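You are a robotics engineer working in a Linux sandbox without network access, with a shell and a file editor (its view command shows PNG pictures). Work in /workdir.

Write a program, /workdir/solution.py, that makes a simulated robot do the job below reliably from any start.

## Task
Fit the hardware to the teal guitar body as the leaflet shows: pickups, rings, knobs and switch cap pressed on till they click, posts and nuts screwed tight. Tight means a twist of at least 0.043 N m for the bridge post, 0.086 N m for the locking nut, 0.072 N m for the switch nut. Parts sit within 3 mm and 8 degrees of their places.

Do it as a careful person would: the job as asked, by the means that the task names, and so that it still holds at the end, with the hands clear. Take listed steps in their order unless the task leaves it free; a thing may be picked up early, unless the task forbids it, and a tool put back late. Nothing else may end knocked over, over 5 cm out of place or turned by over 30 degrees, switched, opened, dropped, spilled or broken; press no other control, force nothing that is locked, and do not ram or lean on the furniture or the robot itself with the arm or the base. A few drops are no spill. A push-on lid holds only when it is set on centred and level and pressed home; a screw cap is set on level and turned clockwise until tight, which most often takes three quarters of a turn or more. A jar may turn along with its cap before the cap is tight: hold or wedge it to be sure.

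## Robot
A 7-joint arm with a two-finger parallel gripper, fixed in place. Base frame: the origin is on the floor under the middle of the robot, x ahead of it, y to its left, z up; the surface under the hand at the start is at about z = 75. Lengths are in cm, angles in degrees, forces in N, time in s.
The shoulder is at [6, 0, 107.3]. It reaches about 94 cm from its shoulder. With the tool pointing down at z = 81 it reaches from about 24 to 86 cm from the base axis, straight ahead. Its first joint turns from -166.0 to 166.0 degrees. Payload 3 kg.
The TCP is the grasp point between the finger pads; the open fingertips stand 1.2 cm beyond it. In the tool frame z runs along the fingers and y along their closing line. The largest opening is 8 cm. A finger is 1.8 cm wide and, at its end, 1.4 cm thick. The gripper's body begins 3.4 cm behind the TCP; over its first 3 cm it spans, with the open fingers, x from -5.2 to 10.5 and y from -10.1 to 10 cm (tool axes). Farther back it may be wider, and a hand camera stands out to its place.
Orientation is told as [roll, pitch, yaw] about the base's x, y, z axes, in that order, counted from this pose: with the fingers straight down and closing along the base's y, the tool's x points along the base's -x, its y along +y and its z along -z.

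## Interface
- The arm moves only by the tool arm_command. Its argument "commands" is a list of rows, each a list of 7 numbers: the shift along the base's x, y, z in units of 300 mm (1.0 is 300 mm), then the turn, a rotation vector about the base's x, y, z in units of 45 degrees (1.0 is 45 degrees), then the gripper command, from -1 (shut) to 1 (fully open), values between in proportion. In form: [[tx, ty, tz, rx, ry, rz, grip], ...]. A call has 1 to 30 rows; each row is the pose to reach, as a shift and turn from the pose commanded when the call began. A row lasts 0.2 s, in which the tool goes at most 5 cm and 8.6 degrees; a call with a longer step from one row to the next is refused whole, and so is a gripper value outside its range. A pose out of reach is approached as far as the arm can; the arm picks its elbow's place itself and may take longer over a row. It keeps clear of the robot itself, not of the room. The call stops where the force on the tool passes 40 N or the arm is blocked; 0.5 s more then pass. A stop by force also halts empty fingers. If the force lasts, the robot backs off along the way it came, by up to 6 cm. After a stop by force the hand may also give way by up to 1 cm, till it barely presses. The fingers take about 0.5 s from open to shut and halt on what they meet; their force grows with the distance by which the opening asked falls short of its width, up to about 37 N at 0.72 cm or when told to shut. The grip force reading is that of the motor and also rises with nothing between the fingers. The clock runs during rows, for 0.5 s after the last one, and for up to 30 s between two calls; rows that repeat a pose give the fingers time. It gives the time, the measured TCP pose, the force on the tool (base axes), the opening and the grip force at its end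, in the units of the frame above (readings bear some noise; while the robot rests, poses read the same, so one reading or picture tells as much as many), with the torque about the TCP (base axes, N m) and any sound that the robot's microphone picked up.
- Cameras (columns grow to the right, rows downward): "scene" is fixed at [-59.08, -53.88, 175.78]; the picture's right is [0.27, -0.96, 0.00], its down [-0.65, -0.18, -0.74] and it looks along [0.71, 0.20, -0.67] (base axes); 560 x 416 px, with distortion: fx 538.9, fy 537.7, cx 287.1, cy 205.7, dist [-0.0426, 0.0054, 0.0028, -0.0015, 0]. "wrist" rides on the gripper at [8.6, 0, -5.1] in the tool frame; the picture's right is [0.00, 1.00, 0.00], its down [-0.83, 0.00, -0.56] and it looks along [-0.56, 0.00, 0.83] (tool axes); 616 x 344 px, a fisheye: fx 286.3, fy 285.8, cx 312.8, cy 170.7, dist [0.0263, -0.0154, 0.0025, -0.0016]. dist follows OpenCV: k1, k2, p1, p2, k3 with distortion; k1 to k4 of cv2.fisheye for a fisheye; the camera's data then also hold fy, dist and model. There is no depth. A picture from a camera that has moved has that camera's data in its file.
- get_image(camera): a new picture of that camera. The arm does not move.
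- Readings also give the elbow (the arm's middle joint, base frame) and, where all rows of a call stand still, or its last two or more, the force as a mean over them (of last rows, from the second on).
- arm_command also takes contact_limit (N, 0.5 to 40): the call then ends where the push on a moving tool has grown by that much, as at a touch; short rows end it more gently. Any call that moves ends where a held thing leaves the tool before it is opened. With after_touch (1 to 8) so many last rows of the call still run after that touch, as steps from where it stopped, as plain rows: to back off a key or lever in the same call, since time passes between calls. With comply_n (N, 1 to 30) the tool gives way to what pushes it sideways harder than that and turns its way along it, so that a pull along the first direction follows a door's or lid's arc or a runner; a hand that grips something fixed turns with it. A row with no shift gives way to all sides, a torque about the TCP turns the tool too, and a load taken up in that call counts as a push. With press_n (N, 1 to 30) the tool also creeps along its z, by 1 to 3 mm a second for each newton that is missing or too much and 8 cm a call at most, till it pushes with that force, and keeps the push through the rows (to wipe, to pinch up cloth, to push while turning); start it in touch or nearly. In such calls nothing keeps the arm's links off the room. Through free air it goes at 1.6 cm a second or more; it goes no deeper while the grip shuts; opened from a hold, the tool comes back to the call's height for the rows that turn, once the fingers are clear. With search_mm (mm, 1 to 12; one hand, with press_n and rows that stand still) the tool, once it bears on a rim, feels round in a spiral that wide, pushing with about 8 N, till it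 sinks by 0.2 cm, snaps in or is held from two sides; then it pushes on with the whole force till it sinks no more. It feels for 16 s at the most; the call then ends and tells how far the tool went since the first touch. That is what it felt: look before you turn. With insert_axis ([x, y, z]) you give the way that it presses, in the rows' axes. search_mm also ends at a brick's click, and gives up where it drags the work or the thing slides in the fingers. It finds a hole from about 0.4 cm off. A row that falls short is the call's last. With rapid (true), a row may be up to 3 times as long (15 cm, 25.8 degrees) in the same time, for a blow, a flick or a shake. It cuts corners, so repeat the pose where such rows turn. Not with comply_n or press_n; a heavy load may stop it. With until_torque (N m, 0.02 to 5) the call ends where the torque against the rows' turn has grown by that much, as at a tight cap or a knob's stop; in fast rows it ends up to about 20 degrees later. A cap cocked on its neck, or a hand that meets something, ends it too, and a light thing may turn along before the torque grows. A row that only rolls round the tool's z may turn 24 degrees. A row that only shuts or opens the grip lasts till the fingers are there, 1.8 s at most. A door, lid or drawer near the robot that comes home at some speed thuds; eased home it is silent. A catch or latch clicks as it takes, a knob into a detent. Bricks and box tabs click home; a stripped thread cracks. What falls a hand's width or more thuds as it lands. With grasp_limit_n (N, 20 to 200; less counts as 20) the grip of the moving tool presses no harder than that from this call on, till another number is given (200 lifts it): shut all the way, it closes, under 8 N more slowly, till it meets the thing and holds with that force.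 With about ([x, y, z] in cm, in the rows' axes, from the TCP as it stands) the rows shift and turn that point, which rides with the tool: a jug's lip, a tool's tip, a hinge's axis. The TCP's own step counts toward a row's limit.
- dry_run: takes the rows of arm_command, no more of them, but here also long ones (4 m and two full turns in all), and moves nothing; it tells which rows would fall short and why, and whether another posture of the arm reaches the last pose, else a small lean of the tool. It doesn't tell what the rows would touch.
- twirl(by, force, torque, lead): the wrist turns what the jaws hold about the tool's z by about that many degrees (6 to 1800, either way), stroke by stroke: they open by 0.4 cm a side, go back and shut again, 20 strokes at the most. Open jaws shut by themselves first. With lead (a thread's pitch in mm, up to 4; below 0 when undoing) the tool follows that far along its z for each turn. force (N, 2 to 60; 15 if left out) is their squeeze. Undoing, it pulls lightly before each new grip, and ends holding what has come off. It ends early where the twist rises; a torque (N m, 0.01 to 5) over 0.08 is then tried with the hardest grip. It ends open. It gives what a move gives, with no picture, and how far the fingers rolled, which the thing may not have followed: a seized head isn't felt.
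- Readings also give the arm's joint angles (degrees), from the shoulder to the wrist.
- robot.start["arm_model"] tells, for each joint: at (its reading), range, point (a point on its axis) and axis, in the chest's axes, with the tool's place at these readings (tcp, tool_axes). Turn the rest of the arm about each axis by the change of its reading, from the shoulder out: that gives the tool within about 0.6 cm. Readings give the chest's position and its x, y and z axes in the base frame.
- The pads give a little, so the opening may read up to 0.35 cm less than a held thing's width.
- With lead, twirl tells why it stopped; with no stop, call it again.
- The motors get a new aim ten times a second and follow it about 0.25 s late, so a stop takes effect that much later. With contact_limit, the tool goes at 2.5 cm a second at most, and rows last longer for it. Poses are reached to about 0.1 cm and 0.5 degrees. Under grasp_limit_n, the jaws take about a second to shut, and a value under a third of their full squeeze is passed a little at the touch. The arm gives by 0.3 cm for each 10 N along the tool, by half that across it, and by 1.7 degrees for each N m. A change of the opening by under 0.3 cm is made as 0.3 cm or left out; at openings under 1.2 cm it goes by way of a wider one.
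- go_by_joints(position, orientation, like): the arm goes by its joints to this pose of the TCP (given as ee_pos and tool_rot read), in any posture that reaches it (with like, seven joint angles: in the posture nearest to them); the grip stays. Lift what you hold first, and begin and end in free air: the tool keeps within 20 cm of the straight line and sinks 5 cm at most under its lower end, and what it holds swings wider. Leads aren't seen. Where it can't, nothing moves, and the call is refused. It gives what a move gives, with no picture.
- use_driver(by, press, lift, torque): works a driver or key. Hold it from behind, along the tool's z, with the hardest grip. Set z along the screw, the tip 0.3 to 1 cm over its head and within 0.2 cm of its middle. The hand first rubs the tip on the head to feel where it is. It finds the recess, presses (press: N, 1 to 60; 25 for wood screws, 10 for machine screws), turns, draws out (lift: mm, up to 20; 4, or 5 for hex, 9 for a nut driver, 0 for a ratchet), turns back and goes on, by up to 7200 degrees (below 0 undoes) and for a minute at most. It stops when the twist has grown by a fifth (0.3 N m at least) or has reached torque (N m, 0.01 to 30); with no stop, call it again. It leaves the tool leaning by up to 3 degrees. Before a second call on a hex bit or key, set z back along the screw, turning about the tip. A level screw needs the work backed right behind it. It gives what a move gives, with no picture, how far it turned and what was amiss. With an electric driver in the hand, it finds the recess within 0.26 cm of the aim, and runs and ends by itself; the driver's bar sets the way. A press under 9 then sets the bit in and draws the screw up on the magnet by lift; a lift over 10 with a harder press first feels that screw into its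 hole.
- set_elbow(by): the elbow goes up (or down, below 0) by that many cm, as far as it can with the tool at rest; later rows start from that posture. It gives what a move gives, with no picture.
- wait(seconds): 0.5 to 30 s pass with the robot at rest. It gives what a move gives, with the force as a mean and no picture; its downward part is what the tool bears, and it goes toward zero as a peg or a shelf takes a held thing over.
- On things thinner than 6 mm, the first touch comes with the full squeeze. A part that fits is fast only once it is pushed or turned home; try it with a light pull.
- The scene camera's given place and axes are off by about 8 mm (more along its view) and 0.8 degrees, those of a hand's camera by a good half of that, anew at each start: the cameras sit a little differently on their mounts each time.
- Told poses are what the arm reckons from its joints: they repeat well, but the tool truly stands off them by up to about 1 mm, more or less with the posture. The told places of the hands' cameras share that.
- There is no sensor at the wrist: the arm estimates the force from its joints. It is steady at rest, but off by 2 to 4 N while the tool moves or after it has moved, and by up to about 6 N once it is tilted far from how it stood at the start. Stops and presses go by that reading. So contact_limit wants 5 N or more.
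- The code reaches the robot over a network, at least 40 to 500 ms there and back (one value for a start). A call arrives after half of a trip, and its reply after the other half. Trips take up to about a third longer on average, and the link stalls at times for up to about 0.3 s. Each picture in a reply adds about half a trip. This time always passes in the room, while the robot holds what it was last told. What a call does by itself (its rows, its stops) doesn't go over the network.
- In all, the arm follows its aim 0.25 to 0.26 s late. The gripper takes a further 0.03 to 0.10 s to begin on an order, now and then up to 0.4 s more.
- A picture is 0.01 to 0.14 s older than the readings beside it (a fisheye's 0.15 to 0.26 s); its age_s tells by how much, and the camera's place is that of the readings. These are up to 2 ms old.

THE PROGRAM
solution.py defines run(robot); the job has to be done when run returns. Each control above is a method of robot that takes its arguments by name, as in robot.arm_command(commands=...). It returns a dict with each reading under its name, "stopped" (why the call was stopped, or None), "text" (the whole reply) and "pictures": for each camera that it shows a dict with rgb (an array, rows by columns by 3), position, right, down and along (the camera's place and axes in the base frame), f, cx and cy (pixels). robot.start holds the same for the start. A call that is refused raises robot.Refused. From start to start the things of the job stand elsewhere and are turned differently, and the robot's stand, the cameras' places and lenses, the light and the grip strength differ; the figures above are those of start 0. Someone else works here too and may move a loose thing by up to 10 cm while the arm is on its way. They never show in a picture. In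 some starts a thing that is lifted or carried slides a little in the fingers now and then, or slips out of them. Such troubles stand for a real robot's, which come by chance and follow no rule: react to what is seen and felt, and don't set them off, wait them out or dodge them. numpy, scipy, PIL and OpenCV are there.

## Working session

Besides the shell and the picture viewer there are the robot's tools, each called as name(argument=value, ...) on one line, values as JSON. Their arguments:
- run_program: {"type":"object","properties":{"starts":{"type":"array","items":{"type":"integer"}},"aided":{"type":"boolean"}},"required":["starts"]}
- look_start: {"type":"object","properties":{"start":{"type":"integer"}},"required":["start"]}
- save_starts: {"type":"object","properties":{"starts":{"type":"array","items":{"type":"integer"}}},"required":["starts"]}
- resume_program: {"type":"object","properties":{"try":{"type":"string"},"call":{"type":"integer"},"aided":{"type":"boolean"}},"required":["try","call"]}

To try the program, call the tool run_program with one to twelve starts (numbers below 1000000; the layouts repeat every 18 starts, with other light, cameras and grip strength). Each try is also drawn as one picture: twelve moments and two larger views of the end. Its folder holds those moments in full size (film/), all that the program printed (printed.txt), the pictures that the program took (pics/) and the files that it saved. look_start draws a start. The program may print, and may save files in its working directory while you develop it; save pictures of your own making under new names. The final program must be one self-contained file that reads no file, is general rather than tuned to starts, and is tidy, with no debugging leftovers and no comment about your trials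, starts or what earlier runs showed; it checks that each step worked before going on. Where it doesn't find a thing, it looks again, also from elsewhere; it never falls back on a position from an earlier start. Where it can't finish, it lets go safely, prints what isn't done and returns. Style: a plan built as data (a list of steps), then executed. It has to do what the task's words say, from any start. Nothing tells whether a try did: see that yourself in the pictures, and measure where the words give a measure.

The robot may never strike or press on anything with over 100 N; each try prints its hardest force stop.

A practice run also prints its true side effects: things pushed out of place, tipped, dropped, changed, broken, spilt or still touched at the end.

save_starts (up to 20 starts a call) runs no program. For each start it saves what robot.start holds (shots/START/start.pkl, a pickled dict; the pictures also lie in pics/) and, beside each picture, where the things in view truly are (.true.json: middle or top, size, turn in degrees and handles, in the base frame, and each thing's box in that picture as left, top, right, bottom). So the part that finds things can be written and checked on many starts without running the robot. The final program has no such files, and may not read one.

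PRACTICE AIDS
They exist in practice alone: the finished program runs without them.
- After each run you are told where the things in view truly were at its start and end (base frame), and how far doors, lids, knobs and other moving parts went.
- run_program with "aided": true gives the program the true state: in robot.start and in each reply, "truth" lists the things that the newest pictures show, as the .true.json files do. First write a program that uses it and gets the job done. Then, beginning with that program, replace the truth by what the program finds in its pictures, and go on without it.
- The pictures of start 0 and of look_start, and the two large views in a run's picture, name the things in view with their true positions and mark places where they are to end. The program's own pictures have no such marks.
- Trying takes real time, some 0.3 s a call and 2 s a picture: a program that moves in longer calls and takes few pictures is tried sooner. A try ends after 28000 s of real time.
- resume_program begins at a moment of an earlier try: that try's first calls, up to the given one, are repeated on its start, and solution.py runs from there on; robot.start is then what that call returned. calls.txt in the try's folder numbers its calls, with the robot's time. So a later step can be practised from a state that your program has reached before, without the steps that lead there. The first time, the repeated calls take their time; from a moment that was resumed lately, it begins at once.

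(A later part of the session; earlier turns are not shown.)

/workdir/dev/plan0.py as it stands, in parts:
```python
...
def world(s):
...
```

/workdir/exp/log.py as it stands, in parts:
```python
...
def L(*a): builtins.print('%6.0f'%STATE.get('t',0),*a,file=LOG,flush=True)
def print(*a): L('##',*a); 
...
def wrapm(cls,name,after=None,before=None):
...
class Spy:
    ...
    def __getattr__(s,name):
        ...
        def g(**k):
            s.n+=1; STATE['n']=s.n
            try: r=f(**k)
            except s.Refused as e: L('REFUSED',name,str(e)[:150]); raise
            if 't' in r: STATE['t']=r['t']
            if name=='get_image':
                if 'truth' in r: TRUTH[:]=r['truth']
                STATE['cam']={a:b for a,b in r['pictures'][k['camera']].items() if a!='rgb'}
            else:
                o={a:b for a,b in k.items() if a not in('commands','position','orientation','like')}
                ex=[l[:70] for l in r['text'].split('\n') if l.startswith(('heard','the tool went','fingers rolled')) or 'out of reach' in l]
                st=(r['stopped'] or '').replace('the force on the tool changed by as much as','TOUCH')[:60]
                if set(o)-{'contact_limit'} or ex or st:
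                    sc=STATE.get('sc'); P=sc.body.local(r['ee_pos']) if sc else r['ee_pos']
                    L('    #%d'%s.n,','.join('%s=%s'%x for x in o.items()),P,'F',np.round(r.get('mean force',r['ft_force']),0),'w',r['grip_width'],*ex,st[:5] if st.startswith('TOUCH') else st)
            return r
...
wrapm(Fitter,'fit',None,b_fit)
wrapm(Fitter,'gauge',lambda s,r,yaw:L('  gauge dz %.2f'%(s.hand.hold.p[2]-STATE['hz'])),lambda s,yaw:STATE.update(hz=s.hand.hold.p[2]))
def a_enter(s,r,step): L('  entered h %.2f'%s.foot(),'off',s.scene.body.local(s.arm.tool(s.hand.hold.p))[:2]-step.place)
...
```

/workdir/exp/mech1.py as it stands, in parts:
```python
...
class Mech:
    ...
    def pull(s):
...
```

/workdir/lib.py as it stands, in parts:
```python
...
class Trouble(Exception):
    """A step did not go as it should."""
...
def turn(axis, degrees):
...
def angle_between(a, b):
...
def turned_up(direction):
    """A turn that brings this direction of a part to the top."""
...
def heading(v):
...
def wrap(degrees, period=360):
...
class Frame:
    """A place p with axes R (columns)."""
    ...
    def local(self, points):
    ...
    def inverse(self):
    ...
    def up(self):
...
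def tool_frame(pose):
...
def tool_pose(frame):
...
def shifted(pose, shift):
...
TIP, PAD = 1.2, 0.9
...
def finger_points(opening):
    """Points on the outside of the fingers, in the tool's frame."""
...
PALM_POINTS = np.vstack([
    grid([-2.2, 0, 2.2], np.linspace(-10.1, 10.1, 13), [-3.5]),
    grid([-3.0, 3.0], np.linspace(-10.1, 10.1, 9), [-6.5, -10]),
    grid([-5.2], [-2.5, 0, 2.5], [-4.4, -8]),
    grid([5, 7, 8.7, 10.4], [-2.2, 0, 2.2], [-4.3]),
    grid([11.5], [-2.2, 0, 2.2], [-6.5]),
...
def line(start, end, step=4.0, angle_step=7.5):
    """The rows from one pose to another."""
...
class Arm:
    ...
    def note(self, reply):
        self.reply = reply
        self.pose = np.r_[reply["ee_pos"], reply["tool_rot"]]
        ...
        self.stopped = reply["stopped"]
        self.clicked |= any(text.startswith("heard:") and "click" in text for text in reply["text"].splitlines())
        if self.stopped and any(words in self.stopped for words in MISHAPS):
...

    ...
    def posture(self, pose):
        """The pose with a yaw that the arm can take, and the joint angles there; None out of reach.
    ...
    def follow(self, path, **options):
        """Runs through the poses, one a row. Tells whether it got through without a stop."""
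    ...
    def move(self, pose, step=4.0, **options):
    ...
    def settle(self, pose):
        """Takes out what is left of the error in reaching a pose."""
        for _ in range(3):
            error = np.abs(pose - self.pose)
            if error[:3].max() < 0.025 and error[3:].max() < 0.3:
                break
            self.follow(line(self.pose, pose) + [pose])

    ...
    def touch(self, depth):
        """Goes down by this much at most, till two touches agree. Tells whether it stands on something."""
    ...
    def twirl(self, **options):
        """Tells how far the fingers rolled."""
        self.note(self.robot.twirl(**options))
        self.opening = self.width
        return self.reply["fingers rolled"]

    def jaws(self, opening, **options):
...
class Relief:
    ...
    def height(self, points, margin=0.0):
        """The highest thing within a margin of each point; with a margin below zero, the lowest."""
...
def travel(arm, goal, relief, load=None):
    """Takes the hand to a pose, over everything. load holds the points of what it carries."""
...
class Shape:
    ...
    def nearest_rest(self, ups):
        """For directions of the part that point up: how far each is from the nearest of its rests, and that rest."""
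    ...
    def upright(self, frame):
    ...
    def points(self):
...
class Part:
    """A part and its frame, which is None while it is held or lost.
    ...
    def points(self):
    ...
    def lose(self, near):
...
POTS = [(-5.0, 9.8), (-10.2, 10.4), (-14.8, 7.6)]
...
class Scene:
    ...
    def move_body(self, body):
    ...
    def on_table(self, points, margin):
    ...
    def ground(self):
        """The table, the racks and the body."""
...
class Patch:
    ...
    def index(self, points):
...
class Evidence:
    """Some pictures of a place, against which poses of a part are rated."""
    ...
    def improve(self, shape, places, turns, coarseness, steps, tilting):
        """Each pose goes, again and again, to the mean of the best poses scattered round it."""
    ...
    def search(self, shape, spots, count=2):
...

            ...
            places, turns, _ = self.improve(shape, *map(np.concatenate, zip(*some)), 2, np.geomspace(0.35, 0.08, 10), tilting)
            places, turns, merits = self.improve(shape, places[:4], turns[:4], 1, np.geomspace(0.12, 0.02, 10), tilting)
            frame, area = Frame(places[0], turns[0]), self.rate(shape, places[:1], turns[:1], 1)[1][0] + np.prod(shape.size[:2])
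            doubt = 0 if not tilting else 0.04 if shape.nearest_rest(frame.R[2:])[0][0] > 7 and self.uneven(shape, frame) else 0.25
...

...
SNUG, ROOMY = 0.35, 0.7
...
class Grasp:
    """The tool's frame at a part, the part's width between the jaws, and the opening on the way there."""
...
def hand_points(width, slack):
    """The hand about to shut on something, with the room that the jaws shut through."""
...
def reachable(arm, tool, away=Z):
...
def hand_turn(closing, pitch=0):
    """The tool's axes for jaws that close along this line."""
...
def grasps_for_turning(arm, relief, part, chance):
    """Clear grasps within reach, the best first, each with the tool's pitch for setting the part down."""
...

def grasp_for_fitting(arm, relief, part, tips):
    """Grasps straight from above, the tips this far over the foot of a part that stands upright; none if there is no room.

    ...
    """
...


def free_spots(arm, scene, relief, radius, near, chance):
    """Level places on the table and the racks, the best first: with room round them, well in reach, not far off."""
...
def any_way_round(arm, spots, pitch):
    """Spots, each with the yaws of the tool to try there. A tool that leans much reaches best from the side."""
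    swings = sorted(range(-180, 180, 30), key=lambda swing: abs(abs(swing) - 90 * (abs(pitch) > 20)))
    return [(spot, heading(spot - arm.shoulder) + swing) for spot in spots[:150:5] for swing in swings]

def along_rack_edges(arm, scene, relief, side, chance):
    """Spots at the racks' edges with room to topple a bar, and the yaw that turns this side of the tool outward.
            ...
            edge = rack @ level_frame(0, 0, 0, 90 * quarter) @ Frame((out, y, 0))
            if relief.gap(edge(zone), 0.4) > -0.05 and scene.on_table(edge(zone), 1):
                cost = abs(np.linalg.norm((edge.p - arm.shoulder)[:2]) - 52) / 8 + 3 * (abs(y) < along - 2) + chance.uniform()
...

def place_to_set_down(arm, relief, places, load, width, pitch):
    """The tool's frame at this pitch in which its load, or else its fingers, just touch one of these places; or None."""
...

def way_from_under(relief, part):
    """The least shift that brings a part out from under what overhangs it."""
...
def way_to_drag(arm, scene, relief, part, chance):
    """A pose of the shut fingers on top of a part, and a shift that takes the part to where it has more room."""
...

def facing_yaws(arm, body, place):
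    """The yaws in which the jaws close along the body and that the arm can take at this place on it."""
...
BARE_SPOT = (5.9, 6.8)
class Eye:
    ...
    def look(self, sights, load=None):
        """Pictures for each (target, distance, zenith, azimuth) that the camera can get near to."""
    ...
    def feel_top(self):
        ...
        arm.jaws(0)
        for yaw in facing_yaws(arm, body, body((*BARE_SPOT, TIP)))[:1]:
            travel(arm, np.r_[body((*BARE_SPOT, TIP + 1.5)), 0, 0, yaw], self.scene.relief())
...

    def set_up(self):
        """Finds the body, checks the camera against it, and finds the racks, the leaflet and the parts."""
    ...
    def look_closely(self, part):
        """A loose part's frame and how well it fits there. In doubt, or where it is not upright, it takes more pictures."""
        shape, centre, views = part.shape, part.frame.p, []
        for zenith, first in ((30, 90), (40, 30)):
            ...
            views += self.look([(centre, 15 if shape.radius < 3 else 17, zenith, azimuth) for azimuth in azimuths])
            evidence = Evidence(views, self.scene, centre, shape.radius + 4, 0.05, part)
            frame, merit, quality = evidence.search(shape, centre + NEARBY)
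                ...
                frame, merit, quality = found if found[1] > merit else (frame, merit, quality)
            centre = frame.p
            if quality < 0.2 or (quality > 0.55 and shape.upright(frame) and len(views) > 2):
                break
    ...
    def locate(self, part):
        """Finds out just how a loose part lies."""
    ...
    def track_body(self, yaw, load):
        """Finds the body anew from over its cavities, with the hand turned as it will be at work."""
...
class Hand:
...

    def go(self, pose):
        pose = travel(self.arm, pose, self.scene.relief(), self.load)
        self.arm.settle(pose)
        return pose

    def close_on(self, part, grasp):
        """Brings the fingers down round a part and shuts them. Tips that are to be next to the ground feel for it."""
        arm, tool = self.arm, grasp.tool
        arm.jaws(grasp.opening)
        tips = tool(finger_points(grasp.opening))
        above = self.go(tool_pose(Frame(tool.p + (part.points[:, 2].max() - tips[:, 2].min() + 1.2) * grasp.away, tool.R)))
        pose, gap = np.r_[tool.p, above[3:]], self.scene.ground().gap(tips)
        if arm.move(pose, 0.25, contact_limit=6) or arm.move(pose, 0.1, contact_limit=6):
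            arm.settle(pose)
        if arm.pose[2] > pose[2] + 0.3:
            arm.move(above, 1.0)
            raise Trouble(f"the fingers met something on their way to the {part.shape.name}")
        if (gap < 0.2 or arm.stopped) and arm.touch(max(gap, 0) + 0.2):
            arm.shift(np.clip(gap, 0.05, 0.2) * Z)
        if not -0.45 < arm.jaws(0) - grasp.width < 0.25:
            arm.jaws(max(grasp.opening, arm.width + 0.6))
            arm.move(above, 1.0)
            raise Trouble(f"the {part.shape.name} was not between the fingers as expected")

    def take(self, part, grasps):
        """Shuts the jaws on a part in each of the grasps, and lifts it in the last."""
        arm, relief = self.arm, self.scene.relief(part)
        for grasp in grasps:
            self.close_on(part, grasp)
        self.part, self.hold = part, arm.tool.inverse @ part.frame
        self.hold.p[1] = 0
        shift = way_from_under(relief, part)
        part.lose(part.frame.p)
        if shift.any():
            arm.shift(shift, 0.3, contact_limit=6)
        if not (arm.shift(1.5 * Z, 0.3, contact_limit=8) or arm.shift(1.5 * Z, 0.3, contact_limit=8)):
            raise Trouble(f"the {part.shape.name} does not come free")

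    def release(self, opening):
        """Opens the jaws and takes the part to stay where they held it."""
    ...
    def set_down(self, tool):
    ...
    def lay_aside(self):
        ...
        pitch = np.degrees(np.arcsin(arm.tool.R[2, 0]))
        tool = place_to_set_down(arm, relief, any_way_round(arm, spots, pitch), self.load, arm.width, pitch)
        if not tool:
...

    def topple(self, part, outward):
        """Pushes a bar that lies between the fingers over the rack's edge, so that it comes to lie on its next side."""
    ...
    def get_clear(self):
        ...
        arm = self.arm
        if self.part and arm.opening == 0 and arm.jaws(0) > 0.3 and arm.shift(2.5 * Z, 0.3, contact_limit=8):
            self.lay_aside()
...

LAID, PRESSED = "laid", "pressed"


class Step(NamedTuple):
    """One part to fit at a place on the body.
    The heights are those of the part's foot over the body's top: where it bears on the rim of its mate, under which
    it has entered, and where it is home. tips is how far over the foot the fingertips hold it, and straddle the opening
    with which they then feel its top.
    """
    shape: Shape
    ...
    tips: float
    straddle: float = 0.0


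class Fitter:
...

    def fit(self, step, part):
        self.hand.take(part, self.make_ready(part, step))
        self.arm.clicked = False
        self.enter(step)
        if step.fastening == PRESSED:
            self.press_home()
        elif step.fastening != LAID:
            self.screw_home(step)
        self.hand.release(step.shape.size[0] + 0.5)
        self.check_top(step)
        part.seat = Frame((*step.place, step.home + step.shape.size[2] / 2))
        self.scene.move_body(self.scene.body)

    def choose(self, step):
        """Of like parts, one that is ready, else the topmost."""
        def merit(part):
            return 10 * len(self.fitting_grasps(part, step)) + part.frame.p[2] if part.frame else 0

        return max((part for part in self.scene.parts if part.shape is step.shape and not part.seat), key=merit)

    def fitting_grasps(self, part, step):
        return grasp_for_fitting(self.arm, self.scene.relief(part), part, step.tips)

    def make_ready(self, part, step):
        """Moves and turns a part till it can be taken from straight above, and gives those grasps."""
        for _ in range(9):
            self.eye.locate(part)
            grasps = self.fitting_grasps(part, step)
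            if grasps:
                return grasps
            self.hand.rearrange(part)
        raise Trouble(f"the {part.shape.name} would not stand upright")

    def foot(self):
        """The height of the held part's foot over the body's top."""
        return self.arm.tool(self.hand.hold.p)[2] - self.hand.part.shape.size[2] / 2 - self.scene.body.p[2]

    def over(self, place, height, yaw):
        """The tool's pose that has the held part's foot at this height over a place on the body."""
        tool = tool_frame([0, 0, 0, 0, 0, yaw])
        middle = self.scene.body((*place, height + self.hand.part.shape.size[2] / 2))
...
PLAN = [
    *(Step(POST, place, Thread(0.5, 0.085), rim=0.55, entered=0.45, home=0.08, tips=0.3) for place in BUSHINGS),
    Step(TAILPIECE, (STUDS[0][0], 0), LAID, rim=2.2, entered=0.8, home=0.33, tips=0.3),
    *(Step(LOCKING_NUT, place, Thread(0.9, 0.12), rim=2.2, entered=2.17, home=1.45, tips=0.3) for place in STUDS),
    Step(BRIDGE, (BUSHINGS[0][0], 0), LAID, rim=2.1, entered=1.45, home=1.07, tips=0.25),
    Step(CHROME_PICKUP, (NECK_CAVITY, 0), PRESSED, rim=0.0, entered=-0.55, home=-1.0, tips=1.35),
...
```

```bash
cd /workdir; python3 - <<'E'
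def sub(f,a,b,n=1):
    s=open(f).read(); assert a in s,(f,a); open(f,'w').write(s.replace(a,b) if n==0 else s.replace(a,b,n))
def between(f,a,b,new):
    s=open(f).read(); i=s.index(a); j=s.index(b,i) if b else len(s); open(f,'w').write(s[:i]+new+s[j:])
f='src/30_arm.py'
sub(f,'''self.clicked |= any(text.startswith("heard:") and "click" in text for text in reply["text"].splitlines())''',
'''self.clicked |= any(text.startswith("heard:") and ("click" in text or "snap" in text) for text in reply["text"].splitlines())''')
sub(f,'''        for _ in range(3):
            error = np.abs(pose - self.pose)
            if error[:3].max() < 0.025 and error[3:].max() < 0.3:
                break
''','''        for _ in range(3):
            error = np.abs(pose - self.pose)
            if error[:2].max() < 0.04 and error[2] < 0.07 and error[3:].max() < 0.4:
                break
''')
sub(f,'''        """Tells how far the fingers rolled."""
        self.note(self.robot.twirl(**options))
        self.opening = self.width
        return self.reply["fingers rolled"]
''','''        """Tells whether it ended tight. Else an elbow that has crept up meanwhile is put back."""
        elbow = self.reply["elbow"][2]
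        self.note(self.robot.twirl(**options))
        self.opening = self.width
        if self.stopped and "twist" in self.stopped:
            return True
        if self.reply["elbow"][2] > elbow + 0.7:
            self.note(self.robot.set_elbow(by=elbow - self.reply["elbow"][2]))
        return False
''')
f='src/65_fit.py'
sub(f,'''            places, turns, merits = self.improve(shape, places[:4], turns[:4], 1, np.geomspace(0.12, 0.02, 10), tilting)
''','''            places, turns = places[[0, 1, 2, 0]], np.concatenate([turns[:3], turns[:1] @ turn(Y, 180)])
            places, turns, merits = self.improve(shape, places, turns, 1, np.geomspace(0.12, 0.02, 10), tilting)
''')
f='src/70_grasp.py'
between(f,'def grasp_for_fitting','def free_spots','''def grasp_for_fitting(arm, relief, part, width, tips, pitch):
    """A grasp of an upright part across this width, with the tips this far over its foot; None if there is no room."""
    shape, frame = part.shape, part.frame
    if not shape.upright(frame):
        return None
    tip = frame.p + (tips + PAD * np.sin(np.radians(pitch)) - shape.size[2] / 2) * Z
    natural = heading(tip - arm.shoulder)
    yaws = natural + np.arange(-180, 180, 15) if shape.round else frame.yaw + np.array([90, -90])
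    for slack, margin in ((ROOMY, 0.4), (SNUG, 0.2)):
        for yaw in sorted(yaws, key=lambda yaw: abs(wrap(yaw - natural))):
            tool = tool_frame(np.r_[tip, 0, pitch, yaw]) @ Frame(-TIP * Z)
            if relief.gap(tool(hand_points(shape.size[0], slack)), margin) > min(tips, 0.1) - 0.1 and reachable(arm, tool):
                return Grasp(tool, width, slack + (shape.size[0] - width) / 2)
    return None


''')
between(f,'def place_to_set_down','def way_from_under','''def ways_to_set_down(arm, relief, places, load, width, pitch):
    """The tool's frames at this pitch in which its load, or else its fingers, just touch one of these places."""
    hand, R = hand_points(width, ROOMY), hand_turn(Y, pitch)
    middle = (load.min(0) + load.max(0)) / 2
    lowest = min((load @ R[2]).min(), (hand @ R[2]).min())
    for spot, yaw in places:
        turned = turn(Z, yaw) @ R
        tool = Frame(spot - (turned @ middle) * (1, 1, 0) - lowest * Z, turned)
        if relief.gap(tool(hand), 0.4) > -0.05 and relief.gap(tool(PALM_POINTS), 1.4) > 0.1 and reachable(arm, tool):
            yield tool


def come_to_rest(shape, frame, relief):
    """Where a part that is let go of in this frame will lie."""
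    rest = shape.nearest_rest(frame.R[2:])[1][0]
    if shape.round:
        rest = turn(Z, heading(frame.R[2])) @ rest
    frame = Frame(frame.p, turned_up(frame.R @ rest) @ frame.R)
    return Frame(frame.p - (frame(shape.points)[:, 2].min() - relief.height(frame.p)) * Z, frame.R)


def leads_on(arm, relief, shape, frame, chance):
    """Whether a part that lies so is upright, or can be turned further toward that."""
    if shape.upright(frame):
        return True
    for grasp, pitch in itertools.islice(grasps_for_turning(arm, relief, Part(shape, None, frame), chance), 1):
        return shape.nearest_rest(hand_turn(Y, pitch)[2:] @ grasp.tool.R.T @ frame.R)[1][0, 2] > frame.up[2] + 0.1
    return False


''')
between(f,'def facing_yaws',None,'''def attitude_at(arm, body, place):
    """The pitch and yaw of the tool for work at a place on the body. It leans only where the arm cannot do without."""
    for pitch, yaw in itertools.product((0, 12), (body.yaw - 90, body.yaw + 90)):
        if all(arm.posture(np.r_[body((*place, height)), 0, pitch, yaw]) for height in (1, 8)):
            return pitch, yaw
    raise Trouble("a place on the body is out of reach")
''')
sub(f,"scene.on_table(edge(zone), 1):","scene.on_table(edge(zone), 1).all():")
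sub(f,"spots[:150:5] for swing in swings]","spots[:150:5] for swing in swings]")
f='src/75_eye.py'
between(f,'''        for yaw in facing_yaws''','''    def set_up''','''        travel(arm, np.r_[body((*BARE_SPOT, TIP + 1.5)), 0, attitude_at(arm, body, BARE_SPOT)], self.scene.relief())
        if not arm.touch(2.5):
            raise Trouble("the body's top was not felt")
        return arm.tool(finger_points(0))[:, 2].min()

''')
between(f,'''        shape, centre, views = part.shape''','''            evidence = Evidence(views, self.scene, centre, shape.radius + 4''','''        shape, frame, views = part.shape, part.frame, []
        for closer_look in (False, True):
            centre, bearing = frame.p, heading(frame.p - self.arm.shoulder)
            if not closer_look:
                sides = [(30, bearing + azimuth) for azimuth in (90, 210, 330)]
            elif abs(frame.up[2]) < 0.5:
                sides = [(50, heading(frame.up) + azimuth) for azimuth in (0, 180)]
            else:
                sides = [(40, bearing + azimuth) for azimuth in (270, 150, 30)]
            views += self.look([(centre, 15 if shape.radius < 3 else 17, *side) for side in sides])
''')
sub(f,"            centre = frame.p\n            if quality < 0.2","            if quality < 0.2")
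f='src/80_hand.py'
between(f,'    def go(self, pose):','    def release','''    def go(self, pose):
        return travel(self.arm, pose, self.scene.relief(), self.load)

    def close_on(self, part, grasp):
        """Brings the fingers down round a part and shuts them. Tips that are to be next to the ground feel for it."""
        arm, tool = self.arm, grasp.tool
        arm.jaws(grasp.opening)
        tips = tool(finger_points(grasp.opening))
        above = self.go(tool_pose(Frame(tool.p + (part.points[:, 2].max() - tips[:, 2].min() + 1.2) * grasp.away, tool.R)))
        pose, gap = np.r_[tool.p, above[3:]], self.scene.ground().gap(tips)
        if arm.move(pose, 0.25, contact_limit=6) or arm.move(pose, 0.1, contact_limit=6):
            arm.settle(pose)
        if arm.pose[2] > pose[2] + 0.3:
            arm.move(above, 1.0)
            raise Trouble(f"the fingers met something on their way to the {part.shape.name}")
        if (gap < 0.2 or arm.stopped) and arm.touch(max(gap, 0) + 0.2):
            arm.shift(np.clip(gap, 0.05, 0.2) * Z)
        if not -0.45 < arm.jaws(0) - grasp.width < 0.25:
            arm.jaws(max(grasp.opening, arm.width + 0.6))
            arm.move(above, 1.0)
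            raise Trouble(f"the {part.shape.name} was not between the fingers as expected")

    def take(self, part, grasp):
        """Grips a part and lifts it with a light pull. Tells whether it came free."""
        arm = self.arm
        self.close_on(part, grasp)
        self.part, self.hold = part, arm.tool.inverse @ part.frame
        self.hold.p[1] = 0
        shift = way_from_under(self.scene.relief(part), part)
        part.lose(part.frame.p)
        if shift.any():
            arm.shift(shift, 0.3, contact_limit=6)
        return self.lift(1.5)

    def lift(self, height):
        goal = shifted(self.arm.pose, height * Z)
        return any(self.arm.move(goal, 0.2, contact_limit=7) for _ in range(2))

''')
between(f,'        tool = place_to_set_down(arm, relief, any_way_round(arm, spots, pitch), self.load','    def topple','''        tool = next(ways_to_set_down(arm, relief, any_way_round(arm, spots, pitch), self.load, arm.width, pitch), None)
        if not tool:
            raise Trouble(f"there is no free place for the {self.part.shape.name}")
        self.set_down(tool)

    def carry(self, part, grasp, tool):
        if not self.take(part, grasp):
            raise Trouble(f"the {part.shape.name} does not come free")
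        self.set_down(tool)

    def rearrange(self, part):
        """Brings a part a step nearer to standing upright in the open."""
        arm, scene, shape, relief = self.arm, self.scene, part.shape, self.scene.relief(part)
        lean, rest = shape.nearest_rest(part.frame.R[2:])
        bar = shape.size[1] > 4 * shape.size[0]
        spots = free_spots(arm, scene, relief, 0.8 * shape.radius, part.frame.p, self.chance)
        for grasp, pitch in itertools.islice(grasps_for_turning(arm, relief, part, self.chance), 8):
            hold = grasp.tool.inverse @ part.frame
            load, under_side = hold(shape.points), -1 if hold.R[1, 2] > 0 else 1
            if bar and rest[0, 2] < 0.5 and lean[0] < 5:
                places = along_rack_edges(arm, scene, relief, under_side, self.chance)
                for tool in ways_to_set_down(arm, relief, places, load, grasp.width, pitch):
                    self.carry(part, grasp, tool)
                    return self.topple(part, under_side * tool.R[:, 1])
            tools = list(itertools.islice(ways_to_set_down(arm, relief, any_way_round(arm, spots, pitch), load, grasp.width, pitch), 0, 30, 3))
            if tools:
                good = (tool for tool in tools if bar or leads_on(arm, relief, shape, come_to_rest(shape, tool @ hold, relief), self.chance))
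                return self.carry(part, grasp, next(good, tools[-1]))
        self.drag(part, relief)

''')
sub(f,"arm.shift(2.5 * Z, 0.3, contact_limit=8):","self.lift(2.5):")
f='src/85_fitting.py'
sub(f,'''LAID, PRESSED = "laid", "pressed"
''','''LAID, PRESSED = "laid", "pressed"
HOPS = sorted((0.15 * (i * X + j * turn(Z, 60) @ X) for i in range(-3, 4) for j in range(-3, 4) if abs(i + j) < 4),
              key=lambda hop: (round(np.linalg.norm(hop) / 0.15), heading(hop)))[1:]
''')
sub(f,'''it has entered, and where it is home. tips is how far over the foot the fingertips hold it, and straddle the opening
    with which they then feel its top.
''','''it has entered, and where it is home. tips is how far over the foot the fingertips hold it, pin the width there if
    it is less than the part's, and straddle the opening with which they feel its top at the end.
''')
sub(f,"    straddle: float = 0.0\n","    pin: float = 0.0\n    straddle: float = 0.0\n")
between(f,'    def fit(self, step, part):',None,'''    def fit(self, step, part):
        """A part that is found fast at its place, after trouble, is only fastened further."""
        grasp = self.make_ready(part, step)
        self.arm.clicked = False
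        fast = not self.hand.take(part, grasp)
        if not fast:
            self.enter(step)
        elif not self.at_place(self.arm.tool.p, step):
            raise Trouble(f"the {part.shape.name} does not come free")
        if step.fastening == PRESSED:
            self.press_home()
        elif step.fastening != LAID:
            self.screw_home(step)
        self.hand.release(step.shape.size[0] + 0.5)
        if not (step.fastening == PRESSED and self.arm.clicked):
            self.check_top(step, part)
        if step.fastening == PRESSED and not (self.arm.clicked or fast):
            raise Trouble(f"the {part.shape.name} did not click")
        part.seat = Frame((*step.place, step.home + step.shape.size[2] / 2))
        self.scene.move_body(self.scene.body)
        self.arm.shift(3 * Z, 0.6)

    def at_place(self, point, step):
        return np.linalg.norm(self.scene.body.local(point)[:2] - step.place) < 0.9

    def choose(self, step):
        """Of like parts, one that is ready, else the topmost."""
        def merit(part):
            return 10 * bool(self.fitting_grasp(part, step)) + part.frame.p[2] if part.frame else 0

        return max((part for part in self.scene.parts if part.shape is step.shape and not part.seat), key=merit)

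    def fitting_grasp(self, part, step):
        pitch = attitude_at(self.arm, self.scene.body, step.place)[0]
        return grasp_for_fitting(self.arm, self.scene.relief(part), part, step.pin or step.shape.size[0], step.tips, pitch)

    def make_ready(self, part, step):
        """Moves and turns a part till it stands upright with room for the fingers, and gives the grasp for it."""
        for _ in range(9):
            self.eye.locate(part)
            if self.at_place(part.frame.p, step) and abs(part.frame.up[2]) > 0.95:
                part.frame = Frame(part.frame.p, self.scene.body.R)
            grasp = self.fitting_grasp(part, step)
            if grasp:
                return grasp
            self.hand.rearrange(part)
        raise Trouble(f"the {part.shape.name} would not stand upright")

    def foot(self):
        """The height of the held part's foot over the body's top."""
        return self.arm.tool(self.hand.hold.p)[2] - self.hand.part.shape.size[2] / 2 - self.scene.body.p[2]

    def hover(self, place, height, attitude):
        """Brings the held part's foot to this height over a place on the body."""
        middle = self.scene.body((*place, height + self.hand.part.shape.size[2] / 2))
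        return self.hand.go(np.r_[middle - tool_frame([0, 0, 0, 0, *attitude])(self.hand.hold.p), 0, attitude])

    def gauge(self, attitude):
        """Finds how deep the part sits in the jaws, by a touch of its foot on the body's top."""
        self.hover(BARE_SPOT, 0.8, attitude)
        if not self.arm.touch(1.4) or abs(self.foot()) > 0.6:
            raise Trouble("the part does not sit in the jaws as it should")
        self.hand.hold.p[2] += self.foot()

    def lower(self, step):
        """Lowers the held part till it bears on something. Tells whether it has entered."""
        self.arm.touch(self.foot() - step.home + 0.3)
        return self.foot() < step.entered

    def enter(self, step):
        """Brings the held part to its mate, and seeks the way in where it bears on the rim."""
        scene, shallow = self.scene, step.rim - step.entered < 0.2
        attitude = attitude_at(self.arm, scene.body, step.place)
        start = max(step.rim, scene.relief().height(scene.body((*step.place, 0))) - scene.body.p[2]) + 0.7
        for reach in (3, 5):
            self.eye.track_body(attitude[1], self.hand.load)
            if shallow:
                self.gauge(attitude)
            self.arm.settle(self.hover(step.place, start, attitude))
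            if self.lower(step) or (self.hop_in(step) if shallow else self.slide_in(step, reach)):
                return
            if not self.hand.lift(start - self.foot()):
                return
        raise Trouble(f"the {step.shape.name} did not go in")

    def hop_in(self, step):
        """For a mate too shallow to be felt by sliding: tries place after place round the aim."""
        arm, aim = self.arm, self.arm.pose
        for hop in HOPS:
            above = np.r_[aim[:2] + hop[:2], arm.pose[2] + 0.25, aim[3:]]
            below = shifted(above, (step.entered - self.foot() - 0.6) * Z)
            arm.follow([shifted(arm.pose, 0.25 * Z), above, above] + line(above, below, 0.1), contact_limit=5)
            if self.foot() < step.entered + 0.03 and self.lower(step):
                return True
        return False

    def slide_in(self, step, reach):
        """Pushes lightly and gives way to the sides; where that does not help, feels round in a spiral."""
        for _ in range(3):
            before = self.foot()
            self.arm.rest(4, press_n=6, comply_n=2, insert_axis=[0, 0, -1])
            if self.foot() > max(before - 0.15, step.entered):
                self.arm.rest(3, press_n=5, search_mm=reach, insert_axis=[0, 0, -1])
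            if self.lower(step):
                return True
            if self.foot() > before - 0.15:
                break
        return False

    def press_home(self):
        for force in (22, 29):
            if not self.arm.clicked:
                self.arm.shift(-1.6 * Z, 0.08, contact_limit=force)

    def screw_home(self, step):
        """A part that was held by its pin is turned by its wheel."""
        arm = self.arm
        if step.pin:
            arm.jaws(step.shape.size[0] + 1)
            arm.shift((0.3 - step.tips) * Z, 0.2, contact_limit=6)
            self.hand.hold.p[2] -= step.tips - 0.3
        if not any(arm.twirl(by=720, force=15, **step.fastening._asdict()) for _ in range(5)):
            raise Trouble(f"the {step.shape.name} did not get tight")

    def check_top(self, step, part):
        """Feels that the part's top is where it belongs. One that stands too high is pressed with the fingertips."""
        arm, top = self.arm, self.scene.body.p[2] + step.home + step.shape.size[2]

        def tips():
            return arm.tool((-PAD * (abs(arm.pose[4]) > 5), 0, TIP))

        arm.shift((max(top, part.points[:, 2].max()) + 0.8 - tips()[2]) * Z, 0.5)
        arm.jaws(step.straddle)
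        if abs(arm.pose[4]) > 5:
            arm.shift((part.frame.p - tips()) * (1, 1, 0))
        felt = arm.touch(tips()[2] - top + 0.4)
        if felt and step.fastening == PRESSED and tips()[2] < top + 0.5:
            self.press_home()
        elif felt and step.fastening == LAID and tips()[2] > top + 0.25:
            arm.shift(-1.5 * Z, 0.1, contact_limit=10)
        if not felt or abs(tips()[2] - top) > 0.25:
            raise Trouble(f"the {step.shape.name} is not home")
''')
f='src/90_plan.py'
sub(f,"entered=0.45, home=0.08, tips=0.3)","entered=0.47, home=0.08, tips=1.25, pin=0.4)")
sub(f,"entered=2.17","entered=2.15")
f='exp/log.py'
sub(f,"if set(o)-{'contact_limit'} or ex or st:","if set(o)-{'contact_limit'} or ex or (st and o.get('contact_limit')!=5):")
sub(f,"*ex,st[:5] if st.startswith('TOUCH') else st)","*ex,st,np.round(r['joint angles']).astype(int) if name in('twirl','set_elbow') or 'limit' in st else '')")
sub(f,"wrapm(Fitter,'gauge'","""def b_set(s,pose): STATE['e0']=(pose-s.pose)[:3]; STATE['n0']=STATE['n']
wrapm(Arm,'settle',lambda s,r,pose:L('   settle',STATE['e0'],(pose-s.pose)[:3],STATE['n']-STATE['n0']),b_set)
wrapm(Fitter,'hop_in',lambda s,r,st:L('  hops',STATE['n']-STATE['h0'],r),lambda s,st:STATE.update(h0=STATE['n']))
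wrapm(Fitter,'gauge'""")
E
cat > exp/only.py <<'E'
KEY={44.79: 0, 48.17: 1, 4.74: 2, 43.64: 3, 36.92: 4, 42.05: 5, 45.4: 6, 47.78: 7, 37.25: 8, 30.84: 9, 51.71: 10, 33.85: 11, 26.89: 12, 39.88: 13, 37.73: 14, 28.81: 15, 42.41: 16, 52.03: 17}
FULL=list(PLAN)
def only(robot):
    k=KEY[robot.start['ee_pos'][0]]
    return [FULL[i] for i in SUB.get(k,range(16))]
E
cat > exp/sub.py <<'E'
A=list(range(6,16))
SUB={5:[1,2,4,14,15],14:[14,13,12,1],13:[0,1,5],3:[0,1,5],1:A,4:A,7:A,9:A,10:[2,10,11,12],16:[0,1,5],2:[10,11,12,13,14,15],17:A}
E
./build.sh exp/log.py exp/only.py exp/sub.py
cat > dev/plan1.py <<'E'
from plan0 import *
import lib
class FakeHand(Hand):
    def carry(s,part,grasp,tool):
        hold=grasp.tool.inverse@part.frame; part.frame=come_to_rest(part.shape,tool@hold,s.scene.relief(part))
        s.txt+='(%d>%d w%.1f)'%(np.degrees(np.arcsin(grasp.tool.R[2,0])),np.degrees(np.arcsin(tool.R[2,0])),grasp.width)
    def topple(s,part,outward):
        F=Frame(part.frame.p+1.7*outward,turn(np.cross(Z,outward),90)@part.frame.R); part.frame=Frame((*F.p[:2],s.scene.table+.65),F.R); s.txt+='TOPPLE'
    def drag(s,part,relief):
        pose,shift=way_to_drag(s.arm,s.scene,relief,part,s.chance); s.txt+='DRAG%.1f'%np.linalg.norm(shift); part.frame=come_to_rest(part.shape,Frame(part.frame.p+shift,part.frame.R),relief)
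for s in eval(sys.argv[1]):
    sc,arm=world(s); t0=time.time(); out=[]; F=Fitter.__new__(Fitter); F.arm=arm; F.scene=sc; F.hand=h=FakeHand(arm,sc)
    for step in PLAN:
        part=F.choose(step); h.txt=''
        try:
            for i in range(7):
                if F.fitting_grasp(part,step): break
                h.txt+=' %d'%angle_between(part.frame.up,Z); h.rearrange(part)
            else: h.txt+=' LOOP'
        except Trouble as e: h.txt+=' TROUBLE '+str(e)
        if h.txt: out.append(step.shape.name.replace('switch ','s').replace('bridge ','').replace(' pickup','P').replace('pickup ','')+h.txt)
        part.seat=Frame((*step.place,step.home+step.shape.size[2]/2)); sc.move_body(sc.body)
    print(s,'%ds'%(time.time()-t0),[attitude_at(arm,sc.body,p)[0] for p in POTS],'; '.join(out),flush=True)
E
cd dev; export OMP_NUM_THREADS=1; (python3 plan1.py "range(0,9)" > /tmp/a.txt 2>&1 & python3 plan1.py "range(9,18)" > /tmp/b.txt 2>&1; wait); cat /tmp/a.txt /tmp/b.txt
```

```text
2073 solution.py
0 10s [0, 0, 0] chromeP 15(0>-11 w3.8); blackP 17(0>15 w3.8); ring 11(0>-11 w4.6); scap 89(51>-27 w1.1); knob 179(51>-27 w2.5) 89(51>-27 w2.5)
1 13s [0, 0, 0] post 37(0>35 w1.8); blackP 0(-23>-23 w3.8); ring 18(7>11 w4.6); scap 89(15>0 w1.6) 89(0>0 w1.6) 89(-27>51 w1.1)
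2 12s [0, 0, 0] post 124(-3>-3 w1.8) 125(-23>51 w1.8) 36(35>0 w1.8); ring 13(-7>0 w4.6); ring 166(0>-3 w4.6); scap 89(0>0 w1.6) 90(51>-27 w1.1); knob 36(-11>23 w2.5); knob 37(3>39 w2.5)
3 13s [0, 0, 0] bridge 89DRAG2.5 89(0>0 w1.3)TOPPLE 0DRAG2.5; blackP 0(-7>-7 w3.8); scap 89(0>0 w1.6) 90(51>-27 w1.1); knob 31(31>0 w2.5); knob 179(0>0 w2.5) 179(51>-27 w2.5) 89(51>-27 w2.5)
4 14s [0, 0, 0] tailpiece 12(-3>7 w1.8); locking nut 179(51>-27 w1.6) 89(51>-27 w1.6); bridge 12(0>0 w1.3) 1(0>0 w1.3) 2(0>0 w1.3) 1(0>0 w1.3); scap 89(0>0 w1.6) 89(51>-27 w1.1); knob 42(0>43 w2.5); knob 89(-27>51 w2.5)
5 18s [0, 12, 0] locking nut 0(0>0 w1.6); scap 89(-27>51 w1.1); knob 33(31>0 w2.5)
6 5s [0, 0, 0] blackP 0(-15>-15 w3.8); ring 14(0>-3 w4.6); scap 89(51>-27 w1.1); knob 42(3>47 w2.5)
7 9s [0, 0, 0] post 37DRAG3.5 37(0>35 w1.8); bridge 0(0>0 w1.3); chromeP 17(0>-11 w7.0); blackP 20(18>19 w3.8); scap 89(51>-27 w1.1); knob 40(39>0 w2.5)
8 4s [0, 0, 0] tailpiece 0(0>0 w1.8); locking nut 89(0>0 w1.6) 90(51>-27 w1.6); chromeP 19(11>3 w3.8); scap 89(51>-27 w1.1)
9 16s [0, 0, 0] locking nut 179(0>0 w1.6) 179(51>-27 w1.6) 89(51>-27 w1.6); locking nut 0(0>0 w1.6); snut 89(0>0 w0.7) 90(-27>51 w1.8); scap 89(0>0 w1.6) 89(51>-27 w1.1); knob 39(19>-19 w2.5); knob 89(51>-27 w2.5)
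10 13s [0, 0, 0] tailpiece 0DRAG1.5 0DRAG1.5 0DRAG1.5 0DRAG1.5 0DRAG1.5 0DRAG1.5 0DRAG1.5 LOOP; bridge 16(-7>3 w1.3); chromeP 26(0>0 w3.8); blackP 17(-7>-15 w3.8); scap 89(-27>51 w1.1); knob 89(0>0 w1.4) 89(51>-27 w2.5); knob 37(31>-3 w2.5)
11 25s [0, 0, 0] locking nut 0(0>0 w1.6); bridge 89(-19>-19 w1.3)TOPPLE 0(0>0 w1.3); blackP 13(0>11 w3.8); snut 38(3>43 w1.8) 1(0>0 w1.8); scap 89(51>-27 w1.1)
12 15s [0, 0, 0] post 37(27>-7 w1.8); tailpiece 14(0>-11 w1.8) 1(0>0 w1.8) 2(0>3 w1.8) 2(0>3 w1.8) 2(0>3 w1.8) 2(0>3 w1.8) 3(0>3 w1.8) LOOP; locking nut 0(0>0 w1.6); blackP 14(0>-11 w3.8); scap 89(51>-27 w1.1); knob 38(35>-3 w2.5); knob 37(11>47 w2.5)
13 19s [0, 0, 0] post 44(-3>39 w1.8); post 124(-27>51 w1.8) 36(35>0 w1.8); locking nut 0(0>0 w1.6); locking nut 0(0>0 w1.6); bridge 179(-7>-7 w1.3)TOPPLE 90(0>0 w1.3)TOPPLE 0(0>0 w1.3); blackP 17(19>35 w7.0); scap 89(0>0 w1.6) 89(51>-27 w1.1)
14 16s [12, 12, 0] post 37(0>35 w1.8); bridge 15(-11>0 w1.3) 1(0>0 w1.3) 1(0>0 w1.3) 1(0>0 w1.3); blackP 15(0>-15 w3.8); snut 0(0>0 w1.8); scap 89(-27>51 w1.1); knob 41(19>-19 w2.5)
15 11s [0, 0, 0] post 37(35>0 w1.8); locking nut 179(-27>51 w1.6) 89(51>-27 w1.6); bridge 11(0>0 w1.3); blackP 17(0>15 w3.8); ring 0(23>23 w4.6); snut 44(19>-23 w1.8); scap 89(51>-27 w1.1); knob 40(39>0 w2.5)
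16 12s [0, 0, 0] post 124(51>-23 w1.8) 36(35>0 w1.8); tailpiece 12(0>-11 w1.8); bridge 0DRAG3.5; scap 89(-27>51 w1.1); knob 41(19>-19 w2.5)
17 17s [0, 0, 0] tailpiece 13(0>-7 w1.8); chromeP 24(7>-15 w7.0); ring 13(-11>0 w4.6); snut 134(39>-3 w1.8) 90(-27>51 w1.8); scap 89(51>-27 w1.1); knob 89(0>0 w2.5) 89(-27>51 w2.5); knob 37(-27>7 w2.5)
```

```bash
cd /workdir; ls; ls src exp dev; wc -l src/*.py; cat build.sh; cat exp/sub.py exp/only.py
```

```text
__pycache__
build.sh
dev
exp
lib.py
pics
runs
shots
solution.py
src
start0
dev:
__pycache__
base0.py
bench.pkl
c1.py
cal1.py
cal2.py
cal7.npz
cam.py
crop.py
ds.py
e1.py
e2.py
e3.py
e4.py
e5.py
e6.py
e7.py
e8.py
fg.py
fit0.py
fit1.py
fit2.py
fx.py
fx2.py
fx3.py
ik1.py
inv0.pkl
inv0.py
inv1.pkl
inv10.pkl
inv11.pkl
inv12.pkl
inv13.pkl
inv14.pkl
inv15.pkl
inv16.pkl
inv17.pkl
inv2.pkl
inv3.pkl
inv4.pkl
inv5.pkl
inv6.pkl
inv7.pkl
inv8.pkl
inv9.pkl
lay.py
lg.sh
mech0.py
mkinv.py
mont.py
ol.py
plan0.py
plan1.py
pt.py
v1.py
v10.py
v2.py
v3.py
v4.py
v5.py
v6.py
v7.py
v8.py
v9.py

exp:
collect.py
collect2.py
j1.py
log.py
mech1.py
mech2.py
only.py
sub.py

src:
10_geometry.py
20_camera.py
30_arm.py
35_relief.py
40_shapes.py
50_body.py
55_bench.py
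60_scene.py
65_fit.py
70_grasp.py
75_eye.py
80_hand.py
85_fitting.py
90_plan.py
  103 src/10_geometry.py
   62 src/20_camera.py
  176 src/30_arm.py
  118 src/35_relief.py
  147 src/40_shapes.py
  129 src/50_body.py
   82 src/55_bench.py
  125 src/60_scene.py
  237 src/65_fit.py
  240 src/70_grasp.py
  187 src/75_eye.py
  133 src/80_hand.py
  200 src/85_fitting.py
   30 src/90_plan.py
 1969 total
#!/bin/bash
# build.sh [extra files]: solution.py = src/*.py + extras
cd /workdir; cat src/*.py > lib.py; cat lib.py "$@" > solution.py; python3 -m py_compile solution.py && wc -l solution.py
A=list(range(6,16))
SUB={5:[1,2,4,14,15],14:[14,13,12,1],13:[0,1,5],3:[0,1,5],1:A,4:A,7:A,9:A,10:[2,10,11,12],16:[0,1,5],2:[10,11,12,13,14,15],17:A}
KEY={44.79: 0, 48.17: 1, 4.74: 2, 43.64: 3, 36.92: 4, 42.05: 5, 45.4: 6, 47.78: 7, 37.25: 8, 30.84: 9, 51.71: 10, 33.85: 11, 26.89: 12, 39.88: 13, 37.73: 14, 28.81: 15, 42.41: 16, 52.03: 17}
FULL=list(PLAN)
def only(robot):
    k=KEY[robot.start['ee_pos'][0]]
    return [FULL[i] for i in SUB.get(k,range(16))]
```

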